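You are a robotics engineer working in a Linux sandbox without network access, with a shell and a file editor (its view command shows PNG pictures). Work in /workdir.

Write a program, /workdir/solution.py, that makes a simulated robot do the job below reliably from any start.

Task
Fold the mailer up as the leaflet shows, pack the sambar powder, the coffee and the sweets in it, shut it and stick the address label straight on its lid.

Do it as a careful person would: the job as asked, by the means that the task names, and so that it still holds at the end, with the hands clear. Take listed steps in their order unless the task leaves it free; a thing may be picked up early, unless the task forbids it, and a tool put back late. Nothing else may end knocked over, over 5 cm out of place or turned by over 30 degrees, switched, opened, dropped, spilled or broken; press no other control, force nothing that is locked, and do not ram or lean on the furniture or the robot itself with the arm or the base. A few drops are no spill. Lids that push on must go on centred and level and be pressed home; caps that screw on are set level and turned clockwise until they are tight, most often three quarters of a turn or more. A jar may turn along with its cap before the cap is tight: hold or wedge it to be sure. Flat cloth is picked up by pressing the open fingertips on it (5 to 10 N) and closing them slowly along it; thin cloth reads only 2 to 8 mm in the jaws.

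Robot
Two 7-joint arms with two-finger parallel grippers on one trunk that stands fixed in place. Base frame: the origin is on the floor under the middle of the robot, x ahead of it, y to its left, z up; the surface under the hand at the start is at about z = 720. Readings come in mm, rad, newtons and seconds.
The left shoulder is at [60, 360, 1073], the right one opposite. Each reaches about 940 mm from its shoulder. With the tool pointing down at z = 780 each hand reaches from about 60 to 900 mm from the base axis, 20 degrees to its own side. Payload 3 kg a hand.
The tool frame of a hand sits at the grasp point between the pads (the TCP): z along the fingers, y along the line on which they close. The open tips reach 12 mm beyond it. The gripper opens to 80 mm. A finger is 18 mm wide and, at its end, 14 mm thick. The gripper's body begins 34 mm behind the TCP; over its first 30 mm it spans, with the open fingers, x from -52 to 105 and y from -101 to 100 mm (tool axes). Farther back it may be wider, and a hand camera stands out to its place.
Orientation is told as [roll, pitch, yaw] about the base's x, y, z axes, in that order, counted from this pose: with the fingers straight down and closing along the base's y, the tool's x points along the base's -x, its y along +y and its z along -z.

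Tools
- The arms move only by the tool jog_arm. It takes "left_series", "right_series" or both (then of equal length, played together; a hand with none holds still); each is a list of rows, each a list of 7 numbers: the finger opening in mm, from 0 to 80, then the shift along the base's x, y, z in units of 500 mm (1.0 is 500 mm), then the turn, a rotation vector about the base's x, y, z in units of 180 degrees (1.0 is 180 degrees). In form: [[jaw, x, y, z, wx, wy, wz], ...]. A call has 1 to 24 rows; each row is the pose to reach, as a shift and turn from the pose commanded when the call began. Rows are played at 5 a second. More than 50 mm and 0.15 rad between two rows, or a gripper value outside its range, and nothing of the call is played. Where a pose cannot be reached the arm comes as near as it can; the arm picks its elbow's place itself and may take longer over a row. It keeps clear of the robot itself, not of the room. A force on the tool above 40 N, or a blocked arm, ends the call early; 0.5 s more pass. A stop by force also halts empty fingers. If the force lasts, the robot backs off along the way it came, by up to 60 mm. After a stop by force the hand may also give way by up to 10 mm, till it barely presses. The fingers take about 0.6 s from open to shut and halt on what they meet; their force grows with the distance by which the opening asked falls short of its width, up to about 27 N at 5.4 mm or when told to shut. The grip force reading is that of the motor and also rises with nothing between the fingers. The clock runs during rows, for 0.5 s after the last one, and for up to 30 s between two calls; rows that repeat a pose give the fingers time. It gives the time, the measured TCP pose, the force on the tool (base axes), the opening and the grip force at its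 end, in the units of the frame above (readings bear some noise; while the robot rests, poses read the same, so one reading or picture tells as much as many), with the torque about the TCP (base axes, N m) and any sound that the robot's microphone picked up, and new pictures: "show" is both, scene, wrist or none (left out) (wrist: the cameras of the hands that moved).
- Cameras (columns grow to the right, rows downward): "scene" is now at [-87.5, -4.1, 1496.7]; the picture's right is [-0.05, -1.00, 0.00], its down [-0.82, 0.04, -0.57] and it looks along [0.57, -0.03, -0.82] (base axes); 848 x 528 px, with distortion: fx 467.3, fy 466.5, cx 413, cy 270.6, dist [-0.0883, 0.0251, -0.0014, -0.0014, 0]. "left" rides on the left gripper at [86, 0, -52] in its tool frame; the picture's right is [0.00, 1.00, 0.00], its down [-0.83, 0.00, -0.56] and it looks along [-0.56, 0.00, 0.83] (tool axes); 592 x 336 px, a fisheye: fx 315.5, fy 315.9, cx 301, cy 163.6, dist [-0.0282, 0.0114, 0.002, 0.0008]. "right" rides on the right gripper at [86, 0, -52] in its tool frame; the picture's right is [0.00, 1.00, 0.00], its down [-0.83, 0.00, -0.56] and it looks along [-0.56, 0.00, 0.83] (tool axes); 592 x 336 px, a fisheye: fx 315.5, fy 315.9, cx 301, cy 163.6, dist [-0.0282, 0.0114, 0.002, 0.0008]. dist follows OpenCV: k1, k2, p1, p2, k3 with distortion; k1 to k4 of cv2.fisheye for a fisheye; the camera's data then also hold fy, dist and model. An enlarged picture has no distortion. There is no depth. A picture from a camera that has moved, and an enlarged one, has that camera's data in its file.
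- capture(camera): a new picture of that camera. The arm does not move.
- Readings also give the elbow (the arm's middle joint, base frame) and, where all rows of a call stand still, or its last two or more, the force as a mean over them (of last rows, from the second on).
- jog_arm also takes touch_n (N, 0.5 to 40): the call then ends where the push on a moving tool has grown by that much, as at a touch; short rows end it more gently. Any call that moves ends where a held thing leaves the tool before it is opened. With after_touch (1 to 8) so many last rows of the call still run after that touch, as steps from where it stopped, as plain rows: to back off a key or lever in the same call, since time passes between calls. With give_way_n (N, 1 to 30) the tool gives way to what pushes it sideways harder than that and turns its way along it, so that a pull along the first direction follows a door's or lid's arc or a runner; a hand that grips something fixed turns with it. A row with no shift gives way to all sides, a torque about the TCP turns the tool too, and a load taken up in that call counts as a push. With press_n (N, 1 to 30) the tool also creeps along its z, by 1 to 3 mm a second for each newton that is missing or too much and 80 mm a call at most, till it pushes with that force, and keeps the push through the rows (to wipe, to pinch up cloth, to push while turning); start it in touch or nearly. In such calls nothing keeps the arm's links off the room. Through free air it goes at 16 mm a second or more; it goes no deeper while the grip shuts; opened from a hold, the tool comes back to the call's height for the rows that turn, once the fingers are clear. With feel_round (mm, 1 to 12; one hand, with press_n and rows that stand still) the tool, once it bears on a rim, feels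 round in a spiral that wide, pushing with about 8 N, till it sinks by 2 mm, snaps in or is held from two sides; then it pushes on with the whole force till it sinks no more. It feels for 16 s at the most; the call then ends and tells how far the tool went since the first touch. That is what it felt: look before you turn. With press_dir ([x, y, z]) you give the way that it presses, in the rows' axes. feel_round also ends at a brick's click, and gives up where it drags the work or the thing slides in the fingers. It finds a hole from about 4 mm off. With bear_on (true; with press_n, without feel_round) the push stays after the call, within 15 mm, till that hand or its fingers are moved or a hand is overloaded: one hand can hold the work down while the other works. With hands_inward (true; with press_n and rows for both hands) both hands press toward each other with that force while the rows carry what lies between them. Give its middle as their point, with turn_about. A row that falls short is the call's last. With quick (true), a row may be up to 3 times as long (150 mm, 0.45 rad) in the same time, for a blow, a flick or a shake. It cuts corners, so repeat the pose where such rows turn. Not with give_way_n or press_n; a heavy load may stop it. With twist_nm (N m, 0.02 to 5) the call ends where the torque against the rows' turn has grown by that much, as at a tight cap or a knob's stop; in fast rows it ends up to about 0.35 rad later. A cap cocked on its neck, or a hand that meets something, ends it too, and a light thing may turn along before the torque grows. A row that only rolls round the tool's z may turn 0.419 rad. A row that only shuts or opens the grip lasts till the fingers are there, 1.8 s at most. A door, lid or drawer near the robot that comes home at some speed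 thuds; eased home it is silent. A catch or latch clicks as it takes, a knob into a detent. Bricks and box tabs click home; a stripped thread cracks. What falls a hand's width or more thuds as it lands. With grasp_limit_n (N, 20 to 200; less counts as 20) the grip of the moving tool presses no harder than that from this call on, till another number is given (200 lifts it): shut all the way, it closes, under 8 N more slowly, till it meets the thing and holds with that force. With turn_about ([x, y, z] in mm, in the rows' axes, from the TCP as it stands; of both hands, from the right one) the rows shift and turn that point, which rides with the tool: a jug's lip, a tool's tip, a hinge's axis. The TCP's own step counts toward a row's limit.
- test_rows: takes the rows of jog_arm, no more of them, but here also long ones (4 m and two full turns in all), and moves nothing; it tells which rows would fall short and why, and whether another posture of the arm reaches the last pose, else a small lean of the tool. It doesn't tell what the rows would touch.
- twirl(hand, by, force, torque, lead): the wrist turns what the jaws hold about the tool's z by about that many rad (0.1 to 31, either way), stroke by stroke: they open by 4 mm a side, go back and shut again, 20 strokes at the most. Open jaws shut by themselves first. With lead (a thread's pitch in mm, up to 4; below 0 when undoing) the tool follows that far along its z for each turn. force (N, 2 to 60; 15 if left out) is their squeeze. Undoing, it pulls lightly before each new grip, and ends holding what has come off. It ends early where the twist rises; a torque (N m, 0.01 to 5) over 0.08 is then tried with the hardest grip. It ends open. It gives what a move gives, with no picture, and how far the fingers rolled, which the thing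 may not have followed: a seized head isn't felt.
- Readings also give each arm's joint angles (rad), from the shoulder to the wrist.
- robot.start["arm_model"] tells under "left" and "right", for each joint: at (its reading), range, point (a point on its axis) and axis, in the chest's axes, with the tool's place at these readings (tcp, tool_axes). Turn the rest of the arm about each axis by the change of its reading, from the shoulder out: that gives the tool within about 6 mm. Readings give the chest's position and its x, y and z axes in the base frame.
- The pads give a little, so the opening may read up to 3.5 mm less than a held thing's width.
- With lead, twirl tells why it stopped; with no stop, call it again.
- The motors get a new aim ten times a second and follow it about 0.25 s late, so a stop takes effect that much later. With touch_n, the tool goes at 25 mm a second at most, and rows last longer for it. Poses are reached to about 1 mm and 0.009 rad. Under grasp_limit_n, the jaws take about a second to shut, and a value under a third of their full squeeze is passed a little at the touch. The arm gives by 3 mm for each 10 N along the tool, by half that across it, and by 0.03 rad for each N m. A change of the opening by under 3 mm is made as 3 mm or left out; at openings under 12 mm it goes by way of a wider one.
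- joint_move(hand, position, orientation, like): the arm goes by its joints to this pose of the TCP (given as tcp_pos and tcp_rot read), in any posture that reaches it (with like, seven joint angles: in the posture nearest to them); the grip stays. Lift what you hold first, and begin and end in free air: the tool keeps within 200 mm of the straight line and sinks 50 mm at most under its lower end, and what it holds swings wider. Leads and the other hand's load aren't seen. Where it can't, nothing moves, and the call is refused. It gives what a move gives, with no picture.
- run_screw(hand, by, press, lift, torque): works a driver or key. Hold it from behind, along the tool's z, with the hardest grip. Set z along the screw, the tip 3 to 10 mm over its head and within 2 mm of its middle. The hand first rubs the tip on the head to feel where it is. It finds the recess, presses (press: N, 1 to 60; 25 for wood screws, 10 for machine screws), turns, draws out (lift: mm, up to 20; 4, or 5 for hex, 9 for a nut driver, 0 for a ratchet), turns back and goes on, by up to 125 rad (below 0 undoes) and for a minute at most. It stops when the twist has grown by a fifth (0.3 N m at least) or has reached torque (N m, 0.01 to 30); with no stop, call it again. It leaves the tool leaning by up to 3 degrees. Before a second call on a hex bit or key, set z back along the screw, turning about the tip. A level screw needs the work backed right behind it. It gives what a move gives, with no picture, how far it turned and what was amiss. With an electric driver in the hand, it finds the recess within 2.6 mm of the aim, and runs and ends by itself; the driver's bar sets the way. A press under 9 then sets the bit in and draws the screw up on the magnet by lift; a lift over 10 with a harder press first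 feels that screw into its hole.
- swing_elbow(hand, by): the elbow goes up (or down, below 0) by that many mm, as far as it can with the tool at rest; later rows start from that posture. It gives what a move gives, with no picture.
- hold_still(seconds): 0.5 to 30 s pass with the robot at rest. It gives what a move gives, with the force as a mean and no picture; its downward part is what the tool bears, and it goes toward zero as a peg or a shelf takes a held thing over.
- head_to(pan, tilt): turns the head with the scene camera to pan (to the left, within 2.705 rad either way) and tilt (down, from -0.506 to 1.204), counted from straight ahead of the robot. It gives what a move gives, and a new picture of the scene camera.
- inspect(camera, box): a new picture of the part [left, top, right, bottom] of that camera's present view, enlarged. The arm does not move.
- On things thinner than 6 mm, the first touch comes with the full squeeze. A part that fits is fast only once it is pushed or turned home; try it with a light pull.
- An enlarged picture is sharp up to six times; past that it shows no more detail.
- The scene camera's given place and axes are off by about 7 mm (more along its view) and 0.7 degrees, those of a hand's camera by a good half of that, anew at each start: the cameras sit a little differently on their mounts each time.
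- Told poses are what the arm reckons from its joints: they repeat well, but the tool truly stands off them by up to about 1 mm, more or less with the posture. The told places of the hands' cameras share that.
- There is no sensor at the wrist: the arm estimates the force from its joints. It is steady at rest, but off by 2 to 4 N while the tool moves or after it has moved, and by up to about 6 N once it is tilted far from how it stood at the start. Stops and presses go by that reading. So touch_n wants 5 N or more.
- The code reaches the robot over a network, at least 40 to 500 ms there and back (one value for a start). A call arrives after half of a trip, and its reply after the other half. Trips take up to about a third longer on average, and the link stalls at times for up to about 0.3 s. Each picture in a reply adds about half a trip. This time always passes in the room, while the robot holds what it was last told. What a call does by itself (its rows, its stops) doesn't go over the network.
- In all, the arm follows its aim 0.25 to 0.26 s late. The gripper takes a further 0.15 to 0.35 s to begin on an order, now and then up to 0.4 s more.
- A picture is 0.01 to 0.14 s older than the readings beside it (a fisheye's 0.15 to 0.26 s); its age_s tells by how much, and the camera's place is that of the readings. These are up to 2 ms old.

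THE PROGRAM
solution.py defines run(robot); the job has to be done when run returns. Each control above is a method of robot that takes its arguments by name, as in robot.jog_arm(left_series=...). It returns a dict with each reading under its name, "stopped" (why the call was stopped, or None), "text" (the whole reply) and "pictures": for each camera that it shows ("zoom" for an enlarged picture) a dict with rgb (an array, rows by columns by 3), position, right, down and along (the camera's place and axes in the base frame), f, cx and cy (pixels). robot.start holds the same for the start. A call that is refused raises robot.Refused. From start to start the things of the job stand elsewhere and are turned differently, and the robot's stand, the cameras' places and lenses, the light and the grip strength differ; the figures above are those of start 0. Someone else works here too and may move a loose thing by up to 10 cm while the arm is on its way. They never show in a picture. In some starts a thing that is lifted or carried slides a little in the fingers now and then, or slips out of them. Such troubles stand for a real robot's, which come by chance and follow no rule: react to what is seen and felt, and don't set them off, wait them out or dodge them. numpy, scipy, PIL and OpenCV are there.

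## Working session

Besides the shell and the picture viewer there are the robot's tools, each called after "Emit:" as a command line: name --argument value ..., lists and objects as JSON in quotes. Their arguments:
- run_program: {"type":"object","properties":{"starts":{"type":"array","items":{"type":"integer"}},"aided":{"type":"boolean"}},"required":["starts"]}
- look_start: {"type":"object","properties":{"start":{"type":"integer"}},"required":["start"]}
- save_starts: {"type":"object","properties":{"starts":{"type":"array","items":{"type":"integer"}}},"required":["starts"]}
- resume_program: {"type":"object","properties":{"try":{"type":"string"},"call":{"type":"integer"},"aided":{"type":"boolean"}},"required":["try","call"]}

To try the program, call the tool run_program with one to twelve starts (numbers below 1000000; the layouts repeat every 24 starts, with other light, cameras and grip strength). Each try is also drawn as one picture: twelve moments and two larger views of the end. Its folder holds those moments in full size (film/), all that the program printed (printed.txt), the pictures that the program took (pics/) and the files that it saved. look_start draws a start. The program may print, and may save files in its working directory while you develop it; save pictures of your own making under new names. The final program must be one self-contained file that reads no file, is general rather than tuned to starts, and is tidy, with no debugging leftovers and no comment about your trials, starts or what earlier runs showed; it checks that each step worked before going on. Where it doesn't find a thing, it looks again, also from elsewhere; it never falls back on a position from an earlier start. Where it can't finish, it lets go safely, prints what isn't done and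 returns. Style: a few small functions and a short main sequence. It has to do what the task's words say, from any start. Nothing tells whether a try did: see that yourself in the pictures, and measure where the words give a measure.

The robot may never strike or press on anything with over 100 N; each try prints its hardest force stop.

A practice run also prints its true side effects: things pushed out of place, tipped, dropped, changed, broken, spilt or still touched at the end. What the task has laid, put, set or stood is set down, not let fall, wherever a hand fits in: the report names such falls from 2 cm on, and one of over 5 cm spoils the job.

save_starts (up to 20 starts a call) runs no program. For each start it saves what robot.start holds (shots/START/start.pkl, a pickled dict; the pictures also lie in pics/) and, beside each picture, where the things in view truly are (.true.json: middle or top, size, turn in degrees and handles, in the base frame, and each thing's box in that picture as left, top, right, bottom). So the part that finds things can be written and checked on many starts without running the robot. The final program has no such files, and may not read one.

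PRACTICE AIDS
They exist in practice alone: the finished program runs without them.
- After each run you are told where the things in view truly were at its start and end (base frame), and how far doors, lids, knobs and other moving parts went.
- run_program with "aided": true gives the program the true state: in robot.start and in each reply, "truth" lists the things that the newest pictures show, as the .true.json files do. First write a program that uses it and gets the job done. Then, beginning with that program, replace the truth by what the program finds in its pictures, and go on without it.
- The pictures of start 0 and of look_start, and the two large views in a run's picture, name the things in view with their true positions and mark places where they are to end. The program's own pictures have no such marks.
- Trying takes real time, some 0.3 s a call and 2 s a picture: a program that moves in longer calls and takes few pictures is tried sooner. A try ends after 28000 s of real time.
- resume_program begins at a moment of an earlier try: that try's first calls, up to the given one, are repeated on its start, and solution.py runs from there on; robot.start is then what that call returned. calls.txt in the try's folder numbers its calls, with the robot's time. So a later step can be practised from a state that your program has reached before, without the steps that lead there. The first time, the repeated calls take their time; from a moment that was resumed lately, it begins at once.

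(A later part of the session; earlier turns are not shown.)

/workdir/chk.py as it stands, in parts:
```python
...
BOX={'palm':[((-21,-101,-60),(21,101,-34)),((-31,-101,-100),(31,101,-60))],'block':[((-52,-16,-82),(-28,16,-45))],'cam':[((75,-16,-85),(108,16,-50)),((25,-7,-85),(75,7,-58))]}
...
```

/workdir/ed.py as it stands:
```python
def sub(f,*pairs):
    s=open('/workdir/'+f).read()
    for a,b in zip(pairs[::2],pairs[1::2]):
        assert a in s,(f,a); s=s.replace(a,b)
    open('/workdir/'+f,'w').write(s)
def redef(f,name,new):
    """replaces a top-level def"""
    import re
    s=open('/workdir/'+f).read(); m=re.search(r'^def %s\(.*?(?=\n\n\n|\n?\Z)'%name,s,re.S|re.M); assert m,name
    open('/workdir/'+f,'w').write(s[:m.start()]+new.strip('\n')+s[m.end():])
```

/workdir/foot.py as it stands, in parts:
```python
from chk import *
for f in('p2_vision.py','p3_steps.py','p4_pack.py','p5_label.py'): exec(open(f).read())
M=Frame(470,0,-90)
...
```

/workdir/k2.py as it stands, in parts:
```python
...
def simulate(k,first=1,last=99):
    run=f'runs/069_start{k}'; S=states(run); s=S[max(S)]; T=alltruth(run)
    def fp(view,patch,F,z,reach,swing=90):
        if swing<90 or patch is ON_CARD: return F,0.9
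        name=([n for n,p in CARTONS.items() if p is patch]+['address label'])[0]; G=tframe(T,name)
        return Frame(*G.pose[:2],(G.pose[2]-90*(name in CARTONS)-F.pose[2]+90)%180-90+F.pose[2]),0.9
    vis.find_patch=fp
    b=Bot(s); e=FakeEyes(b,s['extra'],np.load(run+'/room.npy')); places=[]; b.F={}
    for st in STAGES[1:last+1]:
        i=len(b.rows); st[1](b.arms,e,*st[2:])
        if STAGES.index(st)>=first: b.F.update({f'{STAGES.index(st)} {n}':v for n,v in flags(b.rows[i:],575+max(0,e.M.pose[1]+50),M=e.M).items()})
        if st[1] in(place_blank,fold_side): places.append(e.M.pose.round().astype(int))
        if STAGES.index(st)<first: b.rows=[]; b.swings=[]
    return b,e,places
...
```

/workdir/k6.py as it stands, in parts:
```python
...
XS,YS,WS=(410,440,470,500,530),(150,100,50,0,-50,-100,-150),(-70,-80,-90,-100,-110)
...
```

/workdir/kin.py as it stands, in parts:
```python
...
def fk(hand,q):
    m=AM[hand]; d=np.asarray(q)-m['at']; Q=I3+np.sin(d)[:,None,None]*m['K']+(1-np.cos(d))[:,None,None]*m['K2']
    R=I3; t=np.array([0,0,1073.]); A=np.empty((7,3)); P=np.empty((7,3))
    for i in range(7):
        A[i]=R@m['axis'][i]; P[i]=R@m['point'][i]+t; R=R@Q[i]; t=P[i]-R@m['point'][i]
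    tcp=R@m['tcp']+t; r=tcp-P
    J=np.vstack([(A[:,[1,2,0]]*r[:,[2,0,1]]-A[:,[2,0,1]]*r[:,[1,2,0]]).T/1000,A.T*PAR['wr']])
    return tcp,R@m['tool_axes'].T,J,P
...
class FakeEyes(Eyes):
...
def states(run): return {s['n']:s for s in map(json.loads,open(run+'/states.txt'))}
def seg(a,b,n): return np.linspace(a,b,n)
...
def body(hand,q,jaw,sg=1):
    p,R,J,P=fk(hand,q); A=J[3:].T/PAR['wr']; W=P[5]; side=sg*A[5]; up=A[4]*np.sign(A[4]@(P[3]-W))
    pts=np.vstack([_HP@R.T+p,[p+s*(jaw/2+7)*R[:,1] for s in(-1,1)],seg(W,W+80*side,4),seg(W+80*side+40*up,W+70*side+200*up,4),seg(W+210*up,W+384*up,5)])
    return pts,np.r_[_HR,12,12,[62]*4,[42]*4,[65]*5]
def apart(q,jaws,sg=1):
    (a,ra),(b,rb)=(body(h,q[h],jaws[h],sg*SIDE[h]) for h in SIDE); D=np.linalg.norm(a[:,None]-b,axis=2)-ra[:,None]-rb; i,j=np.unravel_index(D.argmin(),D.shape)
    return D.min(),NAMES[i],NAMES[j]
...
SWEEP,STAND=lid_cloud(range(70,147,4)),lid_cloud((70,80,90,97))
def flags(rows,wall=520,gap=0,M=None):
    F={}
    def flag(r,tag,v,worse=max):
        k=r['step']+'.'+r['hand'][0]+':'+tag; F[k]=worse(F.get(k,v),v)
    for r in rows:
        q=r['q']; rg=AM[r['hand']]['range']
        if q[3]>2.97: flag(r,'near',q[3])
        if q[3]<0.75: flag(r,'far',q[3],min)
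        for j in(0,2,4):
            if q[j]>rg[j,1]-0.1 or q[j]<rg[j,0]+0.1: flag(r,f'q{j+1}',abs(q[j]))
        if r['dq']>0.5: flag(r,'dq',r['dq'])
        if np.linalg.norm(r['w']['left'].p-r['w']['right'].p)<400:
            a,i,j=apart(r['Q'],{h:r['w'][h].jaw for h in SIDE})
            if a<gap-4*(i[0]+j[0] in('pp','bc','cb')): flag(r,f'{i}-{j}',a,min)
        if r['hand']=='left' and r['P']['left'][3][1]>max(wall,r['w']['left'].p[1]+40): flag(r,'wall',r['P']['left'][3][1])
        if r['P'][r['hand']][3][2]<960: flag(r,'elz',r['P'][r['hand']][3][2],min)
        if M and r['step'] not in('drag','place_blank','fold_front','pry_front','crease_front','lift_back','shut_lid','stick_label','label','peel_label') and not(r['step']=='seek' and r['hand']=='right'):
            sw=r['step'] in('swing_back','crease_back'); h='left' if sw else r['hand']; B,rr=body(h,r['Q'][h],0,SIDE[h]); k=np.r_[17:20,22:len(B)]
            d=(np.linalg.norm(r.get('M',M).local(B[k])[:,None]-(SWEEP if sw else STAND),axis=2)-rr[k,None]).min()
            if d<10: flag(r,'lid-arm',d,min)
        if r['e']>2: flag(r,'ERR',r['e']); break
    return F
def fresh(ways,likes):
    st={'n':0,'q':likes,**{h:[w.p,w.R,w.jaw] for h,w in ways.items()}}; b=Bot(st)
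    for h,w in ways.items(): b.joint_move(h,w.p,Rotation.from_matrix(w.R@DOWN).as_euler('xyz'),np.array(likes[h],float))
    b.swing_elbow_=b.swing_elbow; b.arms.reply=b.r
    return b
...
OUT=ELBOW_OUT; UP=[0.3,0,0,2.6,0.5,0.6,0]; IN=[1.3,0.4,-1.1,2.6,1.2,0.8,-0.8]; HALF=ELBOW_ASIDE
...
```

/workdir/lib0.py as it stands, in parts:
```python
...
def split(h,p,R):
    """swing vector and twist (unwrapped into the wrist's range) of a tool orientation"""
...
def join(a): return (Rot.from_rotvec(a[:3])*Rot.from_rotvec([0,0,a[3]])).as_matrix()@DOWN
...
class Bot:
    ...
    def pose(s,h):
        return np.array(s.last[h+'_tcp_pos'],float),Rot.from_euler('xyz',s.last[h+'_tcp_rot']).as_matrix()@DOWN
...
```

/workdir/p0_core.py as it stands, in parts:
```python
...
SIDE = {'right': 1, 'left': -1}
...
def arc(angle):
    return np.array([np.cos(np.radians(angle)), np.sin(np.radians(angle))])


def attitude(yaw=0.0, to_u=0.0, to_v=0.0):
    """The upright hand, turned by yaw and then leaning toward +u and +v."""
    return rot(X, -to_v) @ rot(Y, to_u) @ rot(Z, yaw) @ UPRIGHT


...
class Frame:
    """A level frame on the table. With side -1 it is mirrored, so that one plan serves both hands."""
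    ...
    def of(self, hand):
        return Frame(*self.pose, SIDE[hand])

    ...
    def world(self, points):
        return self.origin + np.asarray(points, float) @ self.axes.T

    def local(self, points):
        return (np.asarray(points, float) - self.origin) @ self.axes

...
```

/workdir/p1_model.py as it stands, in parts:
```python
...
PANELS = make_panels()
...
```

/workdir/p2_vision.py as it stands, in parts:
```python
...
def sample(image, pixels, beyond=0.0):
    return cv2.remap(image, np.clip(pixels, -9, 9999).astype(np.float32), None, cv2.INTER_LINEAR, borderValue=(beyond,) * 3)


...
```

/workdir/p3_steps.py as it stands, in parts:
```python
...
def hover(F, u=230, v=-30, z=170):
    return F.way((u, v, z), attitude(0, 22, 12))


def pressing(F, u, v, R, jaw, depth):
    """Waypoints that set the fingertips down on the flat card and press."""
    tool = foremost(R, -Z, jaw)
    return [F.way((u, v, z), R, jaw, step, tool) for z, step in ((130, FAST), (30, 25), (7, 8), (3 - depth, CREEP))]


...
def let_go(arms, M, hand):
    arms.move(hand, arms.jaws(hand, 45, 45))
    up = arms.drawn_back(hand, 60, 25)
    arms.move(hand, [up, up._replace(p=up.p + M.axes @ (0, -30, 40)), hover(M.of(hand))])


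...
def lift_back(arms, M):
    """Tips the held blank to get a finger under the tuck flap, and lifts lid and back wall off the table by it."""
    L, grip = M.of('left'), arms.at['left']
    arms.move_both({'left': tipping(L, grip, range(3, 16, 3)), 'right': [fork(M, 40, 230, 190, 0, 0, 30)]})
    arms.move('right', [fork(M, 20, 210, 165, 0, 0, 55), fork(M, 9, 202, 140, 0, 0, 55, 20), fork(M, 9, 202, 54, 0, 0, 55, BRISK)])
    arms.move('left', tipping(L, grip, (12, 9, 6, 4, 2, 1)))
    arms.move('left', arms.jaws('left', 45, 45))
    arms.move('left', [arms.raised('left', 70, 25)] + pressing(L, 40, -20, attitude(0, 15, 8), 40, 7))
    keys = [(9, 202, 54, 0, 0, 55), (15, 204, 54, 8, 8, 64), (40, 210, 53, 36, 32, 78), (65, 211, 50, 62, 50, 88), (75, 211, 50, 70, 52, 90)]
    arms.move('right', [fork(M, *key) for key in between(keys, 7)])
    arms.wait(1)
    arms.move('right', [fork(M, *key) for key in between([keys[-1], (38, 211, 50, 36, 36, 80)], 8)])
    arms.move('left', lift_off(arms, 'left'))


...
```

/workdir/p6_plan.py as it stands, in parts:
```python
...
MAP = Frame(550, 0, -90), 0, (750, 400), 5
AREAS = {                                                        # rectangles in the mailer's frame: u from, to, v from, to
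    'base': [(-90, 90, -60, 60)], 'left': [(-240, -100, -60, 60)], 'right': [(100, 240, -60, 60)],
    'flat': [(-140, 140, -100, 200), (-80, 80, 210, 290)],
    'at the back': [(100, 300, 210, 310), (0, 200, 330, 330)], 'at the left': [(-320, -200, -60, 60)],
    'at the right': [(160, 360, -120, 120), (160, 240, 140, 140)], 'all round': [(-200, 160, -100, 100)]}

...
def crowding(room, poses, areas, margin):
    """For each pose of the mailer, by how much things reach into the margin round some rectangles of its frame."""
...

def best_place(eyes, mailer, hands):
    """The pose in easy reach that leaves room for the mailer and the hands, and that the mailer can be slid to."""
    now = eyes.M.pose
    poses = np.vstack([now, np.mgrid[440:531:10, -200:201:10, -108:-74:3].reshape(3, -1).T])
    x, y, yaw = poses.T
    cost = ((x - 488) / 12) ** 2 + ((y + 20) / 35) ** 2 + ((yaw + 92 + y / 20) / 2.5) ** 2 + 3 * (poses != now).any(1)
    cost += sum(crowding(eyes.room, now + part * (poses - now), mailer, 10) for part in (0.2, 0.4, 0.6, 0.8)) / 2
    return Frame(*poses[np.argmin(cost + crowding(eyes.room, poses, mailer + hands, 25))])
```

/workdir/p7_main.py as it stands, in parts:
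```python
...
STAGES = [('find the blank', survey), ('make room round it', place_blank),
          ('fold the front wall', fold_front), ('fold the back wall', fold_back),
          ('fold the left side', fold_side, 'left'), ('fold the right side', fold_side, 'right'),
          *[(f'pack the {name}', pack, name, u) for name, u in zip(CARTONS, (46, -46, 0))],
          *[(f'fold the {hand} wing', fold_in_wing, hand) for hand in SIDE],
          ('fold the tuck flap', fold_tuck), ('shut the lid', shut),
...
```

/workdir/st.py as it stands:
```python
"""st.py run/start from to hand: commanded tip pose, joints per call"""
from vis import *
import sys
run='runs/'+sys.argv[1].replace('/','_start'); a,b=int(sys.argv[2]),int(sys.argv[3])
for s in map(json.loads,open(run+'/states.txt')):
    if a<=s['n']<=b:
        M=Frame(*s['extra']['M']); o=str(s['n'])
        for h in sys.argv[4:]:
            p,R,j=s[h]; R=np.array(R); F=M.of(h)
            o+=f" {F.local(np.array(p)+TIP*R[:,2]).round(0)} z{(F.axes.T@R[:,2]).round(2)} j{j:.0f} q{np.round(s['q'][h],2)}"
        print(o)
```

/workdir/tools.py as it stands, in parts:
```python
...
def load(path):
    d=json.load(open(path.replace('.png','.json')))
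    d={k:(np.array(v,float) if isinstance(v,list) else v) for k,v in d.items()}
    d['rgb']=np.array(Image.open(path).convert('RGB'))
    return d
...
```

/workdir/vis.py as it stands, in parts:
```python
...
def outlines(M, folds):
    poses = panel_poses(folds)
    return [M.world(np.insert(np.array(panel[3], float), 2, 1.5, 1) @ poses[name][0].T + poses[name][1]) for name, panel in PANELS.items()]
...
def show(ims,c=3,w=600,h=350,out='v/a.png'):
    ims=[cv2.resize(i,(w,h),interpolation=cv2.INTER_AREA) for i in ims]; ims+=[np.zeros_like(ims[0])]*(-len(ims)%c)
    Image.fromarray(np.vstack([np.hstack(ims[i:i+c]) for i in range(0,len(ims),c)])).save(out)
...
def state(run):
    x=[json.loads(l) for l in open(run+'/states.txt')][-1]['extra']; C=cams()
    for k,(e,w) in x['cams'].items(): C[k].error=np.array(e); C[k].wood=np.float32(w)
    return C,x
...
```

```bash
cd /workdir; sed -i "s#| grep -v 'click'#| grep -v 'click' | sed -E 's/out of reach, approached as far as the arm can|\\\\(1 is at the shoulder\\\\)//; s/row [0-9]+ \\\\(row/(row/' | grep -vE '^\\\\[.*Q0.[6-9][^ER]* (LW|LI|RW|RI)=-?[0-9]+/[0-9]+\$'#" ls_; ./ls_ 085 150
```

```text
== 085_start33
[159] ?LBE t=268 Q0.69 M(500 61 -96) b=70 LBE=82
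[167] ?LFE t=285 Q0.69 M(500 61 -96) LFE=88
[178] ?LO t=306 Q0.68 M(500 60 -96) LO=45
  [302] STOP stopped in row 4 (left hand): the held thing left the tool; the commanded pose is now the measured one
  [302] || heard: thud
  [304] >> Could not pack the sambar powder: the carton is not in the jaws
  [331] >> Could not pack the sambar powder: the carton is not in the jaws
  [357] >> Could not pack the sambar powder: the carton is not in the jaws
  [383] >> Could not pack the sambar powder: the carton is not in the jaws
GAVE UP
== 085_start34
[67] ?f t=93 Q0.68 M(503 -27 -94) f=56/28
  [67] >> Could not fold the front wall: the front panel stands at 56 degrees, not 32
  [217] || right SHORT: (row 6: the arm would meet the robot's body; short by 14.0 mm and 0.14 rad)
  [218] || right SHORT: (row 2: the arm would meet the robot's body; short by 5.0 mm and 0.052 rad)
  [218] >> Could not fold the left side: : (row 2: the arm would meet the robot's body; short by 5.0 mm and 0.052 rad)
  [219] || right SHORT: (row 1: the arm would meet the robot's body; short by 14.0 mm and 0.0 rad)
  [220] || right SHORT: (row 1: the arm would meet the robot's body; short by 5.0 mm and 0.0 rad)
  [227] || right SHORT: (row 1: the arm would meet the robot's body; short by 15.0 mm and 0.14 rad)
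  [228] || right SHORT: (row 1: the arm would meet the robot's body; short by 4.0 mm and 0.035 rad)
  [228] >> Could not fold the left side: : (row 1: the arm would meet the robot's body; short by 4.0 mm and 0.035 rad)
  [229] || right SHORT: (row 1: the arm would meet the robot's body; short by 14.0 mm and 0.0 rad)
  [230] || right SHORT: (row 1: the arm would meet the robot's body; short by 5.0 mm and 0.0 rad)
  [235] || right SHORT: (row 1: the arm would meet the robot's body; short by 15.0 mm and 0.14 rad)
  [236] || right SHORT: (row 1: the arm would meet the robot's body; short by 4.0 mm and 0.035 rad)
  [236] >> Could not fold the left side: : (row 1: the arm would meet the robot's body; short by 4.0 mm and 0.035 rad)
  [237] || right SHORT: (row 1: the arm would meet the robot's body; short by 14.0 mm and 0.0 rad)
  [238] || right SHORT: (row 1: the arm would meet the robot's body; short by 5.0 mm and 0.0 rad)
  [243] || right SHORT: (row 1: the arm would meet the robot's body; short by 15.0 mm and 0.14 rad)
  [244] || right SHORT: (row 1: the arm would meet the robot's body; short by 5.0 mm and 0.052 rad)
  [244] >> Could not fold the left side: : (row 1: the arm would meet the robot's body; short by 5.0 mm and 0.052 rad)
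  [246] || right SHORT: (row 1: the arm would meet the robot's body; short by 14.0 mm and 0.0 rad)
  [247] || right SHORT: (row 1: the arm would meet the robot's body; short by 5.0 mm and 0.0 rad)
GAVE UP
== 085_start35
[178] ?LO t=318 Q0.68 M(530 80 -105) LO=45
  [330] STOP stopped in row 13 (left hand): the held thing left the tool; the commanded pose is now the measured one
  [331] >> Could not pack the coffee: the carton is not in the jaws
[441] ? t=754 Q0.62 M(490 11 -93)
  [547] >> Could not stick the label on: the label does not lie straight on the lid
  [554] >> Could not stick the label on: the label is not in the jaws
  [561] >> Could not stick the label on: the label is not in the jaws
  [568] >> Could not stick the label on: the label is not in the jaws
GAVE UP
== 085_start50
[385] ? t=748 Q0.65 M(488 -29 -90)
[413] ? t=804 Q0.69 M(489 -28 -91)
== 085_start51
  [66] >> Could not fold the front wall: the front panel stands at -1 degrees, not 32
  [96] >> Could not fold the front wall: the front panel stands at -1 degrees, not 32
  [161] || right SHORT: (row 16: the arm would meet the other arm; short by 6.0 mm and 0.017 rad)
  [162] || right SHORT: (row 1: the arm would meet the other arm; short by 4.0 mm and 0.017 rad)
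  [162] >> Could not fold the back wall: : (row 1: the arm would meet the other arm; short by 4.0 mm and 0.017 rad)
[175] b t=306 Q0.62 M(457 137 -97) ERR(0.8 2.1 0.4) TILT19 f=74 RFE=14/-0 LFE=12/-0
[182] ? t=341 Q0.68 M(458 138 -98) ERR(1.0 -2.1 0.6) TILT6 f=94/84 b=14 t=-19 RFE=-4 LFE=2 lq2=-0.5,q5=1.2
  [189] || right SHORT: (row 16: the arm would meet the other arm; short by 8.0 mm and 0.035 rad)
  [190] || right SHORT: (row 1: the arm would meet the other arm; short by 4.0 mm and 0.017 rad)
  [190] >> Could not fold the back wall: : (row 1: the arm would meet the other arm; short by 4.0 mm and 0.017 rad)
[203] b t=383 Q0.56 M(457 140 -98) ERR(0.7 2.5 -0.2) TILT21 f=90 b=-0 t=-1 RFE=8/-0
[210] ? t=419 Q0.67 M(458 143 -97) TILT3 f=94 b=19 l=-12 t=-30 RFE=-4 LW=18 lq2=-0.5,q5=1.3
  [217] || right SHORT: (row 16: the arm would meet the other arm; short by 11.0 mm and 0.035 rad)
  [218] || right SHORT: (row 1: the arm would meet the other arm; short by 5.0 mm and 0.017 rad)
  [218] >> Could not fold the back wall: : (row 1: the arm would meet the other arm; short by 5.0 mm and 0.017 rad)
[231] b t=461 Q0.58 M(458 147 -98) ERR(-0.4 3.1 -0.4) TILT22 f=90 b=-0 l=0 t=-0 RFE=7 LW=2
[238] ? t=494 Q0.68 M(460 150 -98) ERR(0.4 -2.5 -0.3) TILT5 f=95/85 b=17 t=-24 RFE=-5 lq2=-0.5,q5=1.3
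  [245] || right SHORT: (row 16: the arm would meet the other arm; short by 13.0 mm and 0.035 rad)
  [246] || right SHORT: (row 1: the arm would meet the other arm; short by 4.0 mm and 0.017 rad)
  [246] >> Could not fold the back wall: : (row 1: the arm would meet the other arm; short by 4.0 mm and 0.017 rad)
GAVE UP
== 085_start53
[267]  t=464 Q0.84 M(490 18 -90) ERR(-1.8 -0.5 -0.0) RO=90 RT=90 RI=90
[386] ? t=621 Q0.66 M(489 -30 -89)
[414] ? t=669 Q0.58 M(488 -29 -90)
== 085_start56
  [66] >> Could not fold the front wall: the front panel stands at -0 degrees, not 32
  [96] >> Could not fold the front wall: the front panel stands at 2 degrees, not 32
  [288] || right SHORT: (row 4: joint 6 at its end ; short by 3.0 mm and 0.07 rad)
  [289] || right SHORT: (row 2: joint 6 at its end ; short by 4.0 mm and 0.105 rad)
  [290] || right SHORT: (row 1: joint 6 at its end ; short by 2.0 mm and 0.052 rad)
[478] ? t=1001 Q0.69 M(489 32 -93)
```

```bash
cd /workdir && export OMP_NUM_THREADS=1; ./lg 085_start51 | sed -n '3,22p' | cut -c1-120; python3 st.py 085/51 57 60 right;  python3 st.py 085/51 158 162 left right | cut -c1-230; ./lg 085_start56 | sed -n '3,/## 6/p' | grep -E '##|M\(' | cut -c1-70 | awk 'NR<14 || /\? t|##/'; python3 st.py 085/56 57 60 right; python3 st.py 085/53 57 60 right
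```

```text
## 1 make room round it @28
[33]  t=32 Q0.97 M(375 193 -89)
[42]  t=54 Q0.95 M(448 134 -98)
## 2 fold the front wall @42
[51] f t=63 Q0.95 M(448 134 -98)
[57] ?f t=73 Q0.93 M(448 134 -98)
[66] ?f t=93 Q0.88 M(451 134 -98)
  [66] >> Could not fold the front wall: the front panel stands at -1 degrees, not 32
[81] f t=118 Q0.95 M(451 134 -98)
[87] ?f t=128 Q0.94 M(451 134 -98)
[96] ?f t=148 Q0.88 M(454 133 -98)
  [96] >> Could not fold the front wall: the front panel stands at -1 degrees, not 32
[111] f t=174 Q0.95 M(454 133 -98)
[117] ?f t=184 Q0.93 M(454 133 -98)
[126] ?f t=204 Q0.90 M(458 133 -97) f=26
[136] ?f t=233 Q0.96 M(457 133 -97) f=79
## 3 fold the back wall @136
[147] b t=250 Q0.94 M(457 133 -97)
[154] ? t=263 Q0.81 M(457 133 -97) f=91 lq2=-0.5,q5=1.2
  [161] || right SHORT: row 16 (row 16: the arm would meet the other arm; short by 6.0 mm and 0.017 rad)
57 [230. -30. 170.] z[-0.37 -0.19 -0.91] j0 q[-1.16  0.62  1.56  2.71 -0.45  0.44  0.98]
58 [  48. -130.    2.] z[ 0.   -0.03 -1.  ] j0 q[ 0.9   0.62  0.14  2.22 -0.16  0.32  1.74]
59 [  48. -130.   -1.] z[ 0.   -0.03 -1.  ] j0 q[ 0.9   0.62  0.14  2.22 -0.16  0.32  1.75]
60 [ 48. -92.  60.] z[-0.   -0.03 -1.  ] j0 q[ 0.81  0.49  0.18  2.22 -0.12  0.46  1.65]
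158 [ 30. -54.  39.] z[-0.1  -0.   -0.99] j45 q[-1.79 -0.44  2.48  2.6   1.23  0.36 -2.15] [ 31. 254.  64.] z[-0.82 -0.   -0.57] j80 q[-0.35  1.52  1.1   1.52 -0.51  0.29  0.43]
159 [  8. -28.  13.] z[-0.26 -0.13 -0.96] j40 q[-1.76 -0.67  2.33  2.41  1.37  0.78 -0.68] [ 31. 254.  64.] z[-0.82 -0.   -0.57] j80 q[-0.35  1.52  1.1   1.52 -0.51  0.29  0.43]
160 [  8. -28.   6.] z[-0.26 -0.13 -0.96] j40 q[-1.76 -0.69  2.34  2.4   1.38  0.78 -0.68] [ 31. 254.  64.] z[-0.82 -0.   -0.57] j80 q[-0.35  1.52  1.1   1.52 -0.51  0.29  0.43]
161 [  8. -28.   6.] z[-0.26 -0.13 -0.96] j40 q[-1.76 -0.69  2.33  2.4   1.38  0.78 -0.68] [ 50.  97. 213.] z[-0.63 -0.31 -0.71] j80 q[-0.57  1.14  1.31  1.98 -0.5   0.64 -0.48]
162 [  8. -28.   6.] z[-0.26 -0.13 -0.96] j40 q[-1.76 -0.69  2.33  2.4   1.38  0.78 -0.68] [ 49.  97. 213.] z[-0.63 -0.31 -0.71] j80 q[-0.57  1.14  1.31  1.98 -0.5   0.64 -0.48]
## 1 make room round it @28
[33]  t=39 Q0.96 M(456 125 -134)
[42]  t=66 Q0.97 M(479 120 -102)
## 2 fold the front wall @42
[51] f t=76 Q0.97 M(479 120 -102)
[57] ?f t=88 Q0.94 M(479 120 -102)
[66] ?f t=110 Q0.90 M(481 120 -102)
[81] f t=138 Q0.97 M(482 120 -102)
[87] ?f t=150 Q0.94 M(481 120 -102)
[96] ?f t=172 Q0.88 M(485 119 -101)
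[110] f t=199 Q0.97 M(486 119 -101)
[116] ?f t=210 Q0.94 M(486 119 -101) f=3
[125] ?f t=232 Q0.86 M(489 119 -101) f=31
## 3 fold the back wall @135
[153] ? t=296 Q0.92 M(487 119 -101) f=90
## 4 fold the left side @183
[199] ? t=416 Q0.84 M(483 122 -101) f=90 b=81
[207] ? t=427 Q0.81 M(480 110 -96)
## 5 fold the right side @259
[276] ? t=592 Q0.81 M(481 110 -96)
[284] ? t=603 Q0.82 M(440 200 -108)
[337] ? t=728 Q0.84 M(489 31 -93)
## 6 pack the sambar powder @339
57 [230. -30. 170.] z[-0.37 -0.19 -0.91] j0 q[-1.17  0.61  1.54  2.7  -0.44  0.42  1.  ]
58 [  48. -130.    2.] z[ 0.   -0.03 -1.  ] j0 q[ 0.86  0.64  0.14  2.18 -0.15  0.34  1.75]
59 [  48. -130.   -1.] z[ 0.   -0.03 -1.  ] j0 q[ 0.86  0.64  0.13  2.18 -0.15  0.34  1.76]
60 [ 48. -92.  60.] z[ 0.   -0.03 -1.  ] j0 q[ 0.77  0.51  0.16  2.18 -0.11  0.48  1.66]
57 [230. -31. 170.] z[-0.37 -0.19 -0.91] j0 q[-1.5   0.77  1.51  2.55 -0.52  0.83  0.5 ]
58 [  48. -130.    2.] z[-0.   -0.03 -1.  ] j0 q[ 0.17  0.53  0.39  2.53 -0.87  0.23  1.8 ]
59 [  48. -130.   -1.] z[-0.   -0.03 -1.  ] j0 q[ 0.17  0.53  0.39  2.53 -0.88  0.23  1.8 ]
60 [ 48. -92.  60.] z[-0.   -0.03 -1.  ] j0 q[-0.07  0.4   0.64  2.53 -0.6   0.38  1.53]
```

```bash
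cd /workdir && export OMP_NUM_THREADS=1; cat > q16.py <<'E'
from vis import *
import sys
ims=[]
for r in sys.argv[1:]:
    run='runs/'+r.replace('/','_start'); room=np.load(run+'/room.npy'); im=np.dstack([np.uint8(np.where(room>0,200,60))]*3); im=cv2.resize(im,None,fx=2,fy=2,interpolation=0)
    S=[json.loads(l) for l in open(run+'/states.txt')]; px=lambda P:np.int32((MAP[0].local(P)[:,:2]+MAP[2])/2.5)
    for n,c in ((30,(255,0,0)),(46,(0,0,255))):
        M=Frame(*[s for s in S if s['n']<=n][-1]['extra']['M'])
        for o in outlines(M,{}): cv2.polylines(im,[px(o)],True,c,1)
    for x in range(200,1000,100): cv2.polylines(im,[px(np.array([[x,-20,720],[x,20,720]]))],False,(0,128,0),1)
    im=im[::-1].copy(); cv2.putText(im,r,(5,20),0,0.6,(255,255,0),2); ims.append(im)
show(ims,3,540,290)
E
python3 q16.py 085/51 085/56 085/34 084/28 085/35 085/33
```

```text
(no output)
```

View /workdir/v/a.png

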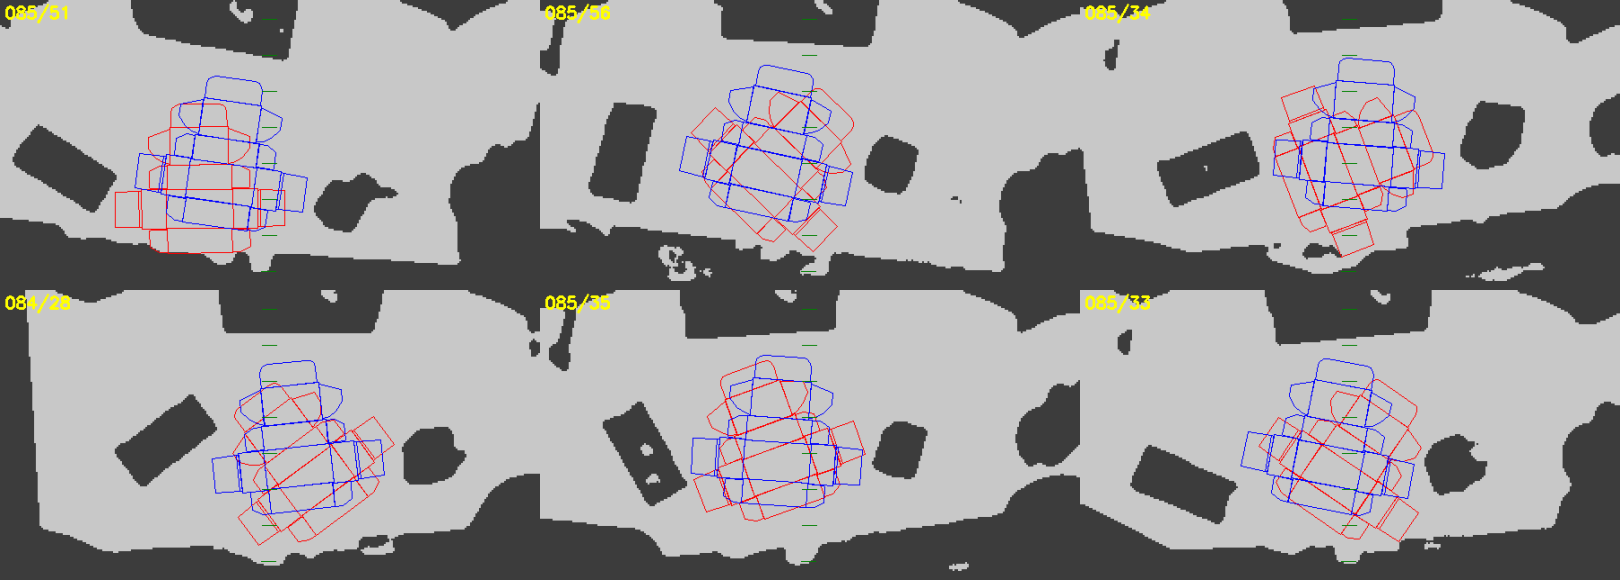

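```bash
cd /workdir && export OMP_NUM_THREADS=1; python3 st.py 085/34 215 221 right; python3 st.py 085/34 150 162 right | awk 'NR==1||NR==3||NR==12'; cat k6.py; cat > k9.py <<'E'
from kin import *
S=states('runs/085_start51')
for n in (161,162,189,245): print(apart({h:np.array(S[n]['q'][h]) for h in SIDE},{h:S[n][h][2] for h in SIDE}))
for r,n in (('085_start34',217),('085_start34',220),('084_start28',70),('083_start27',517)):
    q=np.array(states('runs/'+r)[n]['q']['right']); p,R,J,P=fk('right',q); print(q,p.round(),P[3].round(),P[5].round(),P[6].round())
E
python3 k9.py
```

```text
215 [ 61. -55.  36.] z[-0.26  0.   -0.97] j0 q[-0.79  0.79  0.94  2.6  -1.58  0.36  0.04]
216 [ 61. -55.  36.] z[-0.26  0.   -0.97] j45 q[-0.79  0.79  0.94  2.6  -1.59  0.35  0.04]
217 [ 76. -85. 134.] z[-0.26  0.   -0.97] j41 q[-1.39  1.41  1.48  2.81 -1.58  1.13 -0.1 ]
218 [ 81. -84. 135.] z[-0.26 -0.   -0.97] j40 q[-1.42  1.57  1.47  2.82 -1.63  1.28 -0.09]
219 [ 81. -84. 135.] z[-0.26 -0.   -0.97] j40 q[-1.42  1.57  1.47  2.82 -1.63  1.28 -0.09]
220 [ 81. -84. 135.] z[-0.26 -0.   -0.97] j40 q[-1.42  1.57  1.47  2.82 -1.63  1.28 -0.09]
221 [ 81. -84. 135.] z[-0.26 -0.   -0.97] j40 q[-1.42  1.57  1.47  2.82 -1.63  1.28 -0.09]
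150 [230. -30. 170.] z[-0.37 -0.19 -0.91] j0 q[-1.54  0.75  1.54  2.61 -0.52  0.76  0.59]
152 [ 62. -54.  36.] z[-0.26 -0.   -0.97] j0 q[-0.64  0.89  0.96  2.4  -1.42  0.44 -0.02]
161 [ 61. -55.  36.] z[-0.26 -0.   -0.97] j0 q[-0.8   0.79  0.95  2.6  -1.58  0.36  0.04]
"""map of box poses that work for a stage: k6.py stage..."""
from kin import *
from multiprocessing import Pool
import sys
def code(F):
    F={k:v for k,v in F.items() if not k.startswith('crease_front') or 'ERR' in k}
    k=' '.join(F)
    for c,t in (('E','ERR'),('C','-'),('5',':q'),('W','wall'),('N','near'),('F','far'),('d','dq'),('z','elz'),('.','')):
        if t in k: return c
def job(a):
    n,pose=a; M=Frame(*pose)
    b=fresh({h:hover(M.of(h)) for h in SIDE},{'left':UP,'right':OUT}); e=FakeEyes(b,{'M':pose,'folds':dict.fromkeys(PANELS,0)},None)
    vis.place_box=lambda *a:None
    if n==13: b.arms.move('right',[label_grip(M.moved(250,0),11,-6,190,step=25)]); b.rows=[]; stick_label(b.arms,M.moved(20,-3))
    else: STAGES[n][1](b.arms,e,*STAGES[n][2:])
    F=flags(b.rows,575+max(0,M.pose[1]+50),M=M); return code(F),F
XS,YS,WS=(410,440,470,500,530),(150,100,50,0,-50,-100,-150),(-70,-80,-90,-100,-110)
if __name__=='__main__':
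  print(WS,YS)
  for n in map(int,sys.argv[1:]):
    A=[(n,(x,y,w)) for x in XS for w in WS for y in YS]; O=Pool(2).map(job,A)
    R=np.array([o[0] for o in O]).reshape(len(XS),len(WS),len(YS)); print(STAGES[n][0],summary([o[1] for o in O]))
    for x,row in zip(XS,R): print(x,'  '.join(''.join(c) for c in row))
(np.float64(-4.570035924244465), 'fing', 'l6')
(np.float64(-4.893334276071698), 'fing', 'l6')
(np.float64(-3.5702418696597533), 'fing', 'l6')
(np.float64(-2.668443836684631), 'fing', 'l6')
[-1.39  1.41  1.48  2.81 -1.58  1.13 -0.1 ] [ 352. -156.  866.] [ 198. -653. 1116.] [ 336. -292. 1043.] [ 351. -181.  962.]
[-1.42  1.57  1.47  2.82 -1.63  1.28 -0.09] [ 352. -159.  867.] [ 188. -660. 1064.] [ 335. -296. 1044.] [ 351. -185.  963.]
[-1.13  0.31  1.38  2.82 -1.61  0.26  1.67] [ 361. -175.  840.] [ 180. -425. 1370.] [ 329. -281. 1036.] [ 336. -185.  936.]
[ 1.07  1.37 -1.61  3.03  1.48  2.67 -0.85] [ 275. -348.  928.] [ 282. -129. 1138.] [ 212. -510. 1071.] [ 240. -437.  956.]
```

```bash
cd /workdir && export OMP_NUM_THREADS=1; cat > k9.py <<'E'
from kin import *
def self_gap(h,q):
    B,r=body(h,q,0,SIDE[h]); P=fk(h,q)[3]; col=np.vstack([seg(P[0],P[0]-330*Z,7),seg(P[0],P[0]+0.4*(P[2]-P[0]),3)])
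    return (np.linalg.norm(B[:27,None]-col,axis=2)-r[:27,None]).min()
if __name__=='__main__':
  for r,n in (('085_start34',217),('085_start34',220),('084_start28',70),('083_start27',517),('083_start27',505),('083_start27',506),('083_start27',502),('084_start28',71)):
    q=np.array(states('runs/'+r)[n]['q']['right']); print(r,n,round(self_gap('right',q)))
  for d in sorted(glob.glob('runs/08[45]*')):
    S=states(d); G=sorted((round(self_gap(h,np.array(s['q'][h]))),n,h[0]) for n,s in S.items() for h in SIDE); print(d[5:],G[:5])
E
python3 k9.py
```

```text
085_start34 217 152
085_start34 220 150
084_start28 70 142
083_start27 517 116
083_start27 505 137
083_start27 506 139
083_start27 502 160
084_start28 71 105
084_start25 [(164, 61, 'r'), (164, 62, 'r'), (164, 63, 'r'), (164, 64, 'r'), (164, 65, 'r')]
084_start28 [(105, 71, 'r'), (110, 92, 'r'), (142, 70, 'r'), (142, 91, 'r'), (151, 61, 'r')]
084_start30 [(200, 492, 'r'), (219, 491, 'r'), (231, 231, 'l'), (231, 232, 'l'), (231, 233, 'l')]
084_start31 [(154, 364, 'l'), (159, 516, 'r'), (163, 350, 'l'), (163, 351, 'l'), (163, 352, 'l')]
085_start33 [(187, 292, 'l'), (187, 293, 'l'), (187, 294, 'l'), (204, 0, 'l'), (204, 1, 'l')]
085_start34 [(150, 218, 'r'), (150, 219, 'r'), (150, 220, 'r'), (150, 221, 'r'), (151, 222, 'r')]
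085_start35 [(212, 514, 'r'), (226, 513, 'r'), (229, 380, 'l'), (229, 381, 'l'), (229, 382, 'l')]
085_start50 [(180, 322, 'l'), (180, 323, 'l'), (180, 324, 'l'), (181, 292, 'l'), (181, 293, 'l')]
085_start51 [(184, 19, 'l'), (184, 20, 'l'), (184, 21, 'l'), (184, 22, 'l'), (184, 23, 'l')]
085_start53 [(212, 61, 'r'), (212, 62, 'r'), (212, 63, 'r'), (212, 64, 'r'), (212, 65, 'r')]
085_start56 [(172, 551, 'r'), (194, 550, 'r'), (202, 279, 'l'), (202, 280, 'l'), (202, 281, 'l')]
```

```bash
cd /workdir && export OMP_NUM_THREADS=1; python3 - <<'E'
from ed import *
sub('kin.py',"def flags(","""def self_gap(h,q):
    B,r=body(h,q,0,SIDE[h]); P=fk(h,q)[3]; col=np.vstack([seg(P[0],P[0]-330*Z,7),seg(P[0],P[0]+0.4*(P[2]-P[0]),3)])
    return (np.linalg.norm(B[:27,None]-col,axis=2)-r[:27,None]).min()
def flags(""","        if q[3]<0.75:","        if q[3]>2.6 and self_gap(r['hand'],q)<160: flag(r,'body',self_gap(r['hand'],q),min)\n        if q[3]<0.75:")
sub('k6.py',"('C','-'),","('B','body'),('C','-'),","    F={k:v for k,v in F.items() if not k.startswith('crease_front') or 'ERR' in k}","    F={k:v for k,v in F.items() if not k.startswith('crease_front') or 'ERR' in k or 'body' in k}",
"XS,YS,WS=(410,440,470,500,530),(150,100,50,0,-50,-100,-150),(-70,-80,-90,-100,-110)","XS,YS,WS=(440,465,490,515,540),(200,150,100,50,0,-50,-100,-150),(-78,-88,-98,-108)")
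sub('p3_steps.py',"M.axes @ (0, -30, 40)","M.axes @ (0, -10, 40)","pressing(L, 40, -20, attitude(0, 15, 8), 40, 7)","pressing(L, 50, -20, attitude(0, 24, 8), 40, 7)")
E
time python3 k6.py 2 3 4 5 | cut -c1-260
```

```text
(-78, -88, -98, -108) (200, 150, 100, 50, 0, -50, -100, -150)
fold the front wall 160/160 crease_front.r:block-camx156(-7.64) crease_front.r:dqx103(2.35) crease_front.r:bodyx40(160) pry_front.r:bodyx29(160) pry_front.r:dqx22(1.04) crease_front.r:nearx14(3.04)
440 ....BBBB  .....BBE  .....BBB  ...BBBEE
465 ....BBBB  .....BBE  ......BB  ....BBBE
490 ......BB  .....BBB  ......BB  ......BB
515 .......B  .......B  ......BB  ...CC..B
540 ........  ........  .......E  CCCCCC.E
fold the back wall 62/160 lift_back.r:farx26(0.677) lift_back.r:ERRx20(27.1) crease_back.r:farx19(0.748) hold_front.l:bodyx12(160) crease_back.r:ERRx12(12.8) swing_back.r:farx12(0.727)
440 EEBB....  EB......  BB......  B.BBBBBB
465 EEE.....  EF......  ........  ...BBBBB
490 EEEF....  EEF.....  E.......  ........
515 EEEEF...  EEEF....  EE......  F.......
540 EEEEEEEE  EEEEF...  EEE.....  E.......
fold the left side 160/160 roll_side.l:lid-armx130(-6.52) push_back_ear.l:ERRx28(12.6) hold_front.r:bodyx20(153) let_go.r:bodyx15(157) push_back_ear.l:dqx9(0.706) push_back_ear.l:bodyx8(157)
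440 BBBEEEEE  EEEEEEBB  CCCCCBBB  CCCBBBBB
465 EEEEEEEE  BBEECCCB  CCCCCCBB  CCCCBBBB
490 EEEEEECC  CCCCCCCC  CCCCCCCC  CCCCCCBB
515 CCEECCCC  CCCCCCCC  CCCCCCCC  CCCCCCCC
540 CCCCCCCC  CCCCCCCC  CCCCCCCC  CCCCCCCE
fold the right side 160/160 roll_side.r:lid-armx151(-5.68) push_front_ear.r:bodyx30(154) raise_side.r:bodyx19(157) roll_side.r:bodyx18(156) hold_front.l:bodyx17(157) square_back.r:bodyx13(159)
440 BEBBCCBB  BBBCCBBB  BBBBBBBB  EEEBBBBB
465 BBBCCCCC  BBCCCCBB  CCCCCBBB  EEEBBBBB
490 BBCCCCCC  CCCCCCCC  CCCCCCBB  EECCBBBB
515 CCCCCCCC  CCCCCCCC  CCCCCCCC  CCCCCCBB
540 ECCCCCCC  CCCCCCCC  CCCCCCCC  CCCCCCCC
real	1m52.194s
user	3m38.028s
sys	0m0.717s
```

```bash
cd /workdir && export OMP_NUM_THREADS=1; cat > k10.py <<'E'
from kin import *
import chk
def cloud(j):
    P=[np.mgrid[lo[0]:hi[0]:5j,lo[1]:hi[1]:21j,lo[2]:hi[2]:4j].reshape(3,-1).T for B in chk.BOX.values() for lo,hi in B]
    P+=[[(x,s*(j/2+y+ (y>0)*0.31*(12.4-z)),z) for x in(-9,9) for s in(-1,1) for y in(0,13.5) for z in (12.4,0,-15,-34)]]
    P+=[[(*(48*arc(a)),z) for a in range(0,360,30) for z in range(-260,-99,20)]]
    return np.vstack(P)
M=Frame(495,0,-92)
for n in (3,4,5,9,11):
    b=fresh({h:hover(M.of(h)) for h in SIDE},{'left':UP,'right':OUT}); e=FakeEyes(b,{'M':M.pose,'folds':dict.fromkeys(PANELS,0)},None)
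    vis.place_box=lambda *a:None
    STAGES[n][1](b.arms,e,*STAGES[n][2:])
    P=np.vstack([M.local(cloud(w.jaw)@w.R.T+w.p) for r in b.rows for w in [r['w'][r['hand']]]])
    print(STAGES[n][0])
    US=range(-380,-139,20) if n==4 else range(140,381,20)
    print('     '+' '.join(f'{abs(u):3d}' for u in US))
    for v in range(320,-161,-40):
        row=[P[(abs(P[:,0]-u)<=10)&(abs(P[:,1]-v)<=20),2].min(initial=999) for u in US]
        if min(row)<(50 if n==4 else 90): print(f'{v:4d} '+' '.join(f'{z:3.0f}' if z<100 else '  .' for z in row))
E
python3 k10.py
```

```text
fold the back wall
     140 160 180 200 220 240 260 280 300 320 340 360 380
 320  48  60  54  98   .   .   .   .   .   .   .   .   .
 280   8   8   8   8   8  23  38  60  86   .   .   .   .
 240   8   8   8   8   8  23  38  60  86   .   .   .   .
 160  87  87  87   .   .   .   .   .   .   .   .   .   .
  80  75  90   .   .   .   .   .   .   .   .   .   .   .
  40  58  89   .   .   .   .   .   .   .   .   .   .   .
   0  70   .   .   .   .   .   .   .   .   .   .   .   .
fold the left side
     380 360 340 320 300 280 260 240 220 200 180 160 140
  80   .   .   .  92  47  22  15  24  60  44  51  35  24
  40   .   .   .  81  46  21  14  21  36  42  49  35  25
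   0   .  67  32  32  32  25  16  16  22  40  35  20  26
 -40   .  67  32  32  32  25  16  16  21  31  41  22  26
 -80   .   .   .   .   .   .  71  44  26  28  34  27  30
-120   .   .   .   .   .   .  71  54  59  63  49  27  30
fold the right side
     140 160 180 200 220 240 260 280 300 320 340 360 380
 160   .  58  66  81  96   .   .   .   .   .   .   .   .
 120  69  54  51  51  65  98   .   .   .   .   .   .   .
  80  24  35  51  44  60  24  15  22  47  92   .   .   .
  40  25  35  49  42  36  21  14  21  46  81   .   .   .
   0  26  20  35  40  22  16  16  25  32  32  32  67   .
 -40  26  22  41  31  21  16  16  25  32  32  32  67   .
 -80  30  27  34  28  26  44  71   .   .   .   .   .   .
-120  30  27  49  63  59  54  71   .   .   .   .   .   .
-160  91  88   .   .   .   .   .   .   .   .   .   .   .
fold the right wing
     140 160 180 200 220 240 260 280 300 320 340 360 380
fold the tuck flap
     140 160 180 200 220 240 260 280 300 320 340 360 380
  40  71  71   .   .   .   .   .   .   .   .   .   .   .
   0  69  69  70   .   .   .   .   .   .   .   .   .   .
 -40  67  67  83   .   .   .   .   .   .   .   .   .   .
 -80  89  88   .   .   .   .   .   .   .   .   .   .   .
```

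```bash
cd /workdir && export OMP_NUM_THREADS=1; python3 - <<'E'
from ed import *
sub('p6_plan.py',"'at the left': [(-320, -200, -60, 60)]","'at the left': [(-290, -210, -60, 80)]","'at the right': [(160, 360, -120, 120), (160, 240, 140, 140)]","'at the right': [(160, 260, -120, 140), (275, 355, -50, 30), (280, 300, 50, 90)]")
redef('p6_plan.py','best_place','''def best_place(eyes, mailer, hands):
    """The pose in easy reach that leaves room for the mailer and the hands, and that the mailer can be slid to."""
    now = eyes.M.pose
    poses = np.vstack([now, np.mgrid[450:541:10, -150:201:10, -106:-79:2].reshape(3, -1).T])
    x, y, yaw = poses.T
    cost = ((x - 498 + 0.15 * y) / 9) ** 4 + ((yaw + 92 + y / 30) / 2.5) ** 4 + (y / 35) ** 2 + 3 * (poses != now).any(1)
    cost += sum(crowding(eyes.room, now + part * (poses - now), mailer, 10) for part in (0.2, 0.4, 0.6, 0.8)) / 2
    return Frame(*poses[np.argmin(cost + crowding(eyes.room, poses, mailer + hands, 25))])''')
sub('kin.py',"if d<10: flag(r,'lid-arm',d,min)","if d<(-12 if r['step']=='roll_side' else 10): flag(r,'lid-arm',d,min)")
E
cat > k11.py <<'E'
from kin import *
import k6
class E: pass
def gap(room,M,areas):
    P=np.array([(u,v,0) for n in areas for u0,u1,v0,v1 in AREAS[n] for u in np.linspace(u0,u1,12) for v in np.linspace(v0,v1,12)]); W=M.world(P); W=W[W[:,0]>310]
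    return sample(room,((MAP[0].local(W)[:,:2]+MAP[2])/5)[None]).min()
D={}
for d in sorted(glob.glob('runs/08[345]*')): D[int(d.split('start')[1])%24]=d
def job(k):
    d=D[k]; e=E(); e.room=np.load(d+'/room.npy'); e.M=Frame(*states(d)[30]['extra']['M']); o=f'{k:2d}'
    for m,h,st in ((['base','left','right','flat'],['at the back'],(2,3)),(['base','left','right'],['at the left'],(4,)),(['base','right'],['at the right'],(5,)),(['base'],['all round'],(9,10,11,12))):
        e.M=best_place(e,m,h); o+=f" | {e.M.pose.round().astype(int)} {gap(e.room,e.M,m):.0f}/{gap(e.room,e.M,h):.0f} "+''.join(k6.job((s,e.M.pose))[0] for s in st)
    return o
from multiprocessing import Pool
print(*Pool(2).map(job,sorted(D)),sep='\n')
E
python3 k11.py
```

```text
 0 | [ 520 -100  -92] -7/10 B. | [ 530 -110  -92] 5/-20 . | [500  20 -92] 8/19 . | [ 510 -100  -86] 134/24 ...C
 1 | [ 500 -110  -86] 16/37 B. | [ 500 -120  -84] 16/-9 . | [500   0 -92] 39/27 . | [ 510 -100  -90] 135/25 ...C
 2 | [490  40 -94] 26/47 .. | [490  40 -96] 25/30 . | [470 110 -98] 98/25 . | [500   0 -92] 133/62 ...C
 3 | [ 460  160 -100] 25/25 .. | [490 110 -94] 17/27 . | [480 200 -94] 93/-11 . | [490  50 -96] 100/26 ...C
 4 | [490 -80 -90] 5/15 B. | [ 500 -120  -84] 10/-8 . | [490  20 -92] 44/34 . | [510 -80 -90] 140/30 ...C
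 5 | [500 -20 -92] 28/31 .. | [510 -90 -90] 35/28 . | [500  10 -94] 94/31 . | [500 -10 -92] 138/30 ...C
 6 | [490  50 -94] 24/48 .. | [490  50 -94] 24/45 . | [470 170 -98] 108/28 . | [500   0 -92] 123/53 ...C
 7 | [470  60 -98] 6/-12 .. | [500 -10 -92] 65/28 . | [490  20 -92] 132/28 . | [490  20 -92] 157/45 ...C
 8 | [480 110 -94] 24/28 .. | [480 110 -94] 24/49 . | [ 460  190 -102] 98/26 . | [490  30 -94] 95/25 ...C
 9 | [480  60 -96] 28/12 .. | [490  60 -96] 29/26 . | [470 170 -98] 51/28 . | [500   0 -92] 121/50 ...C
10 | [510 -30 -90] 40/35 .. | [500 -50 -88] 21/15 . | [490  60 -94] 92/27 . | [500   0 -92] 143/54 ...C
11 | [480  90 -96] 25/27 .. | [500  80 -98] 17/7 . | [ 460  170 -100] 76/24 . | [500  10 -92] 96/26 ...C
```

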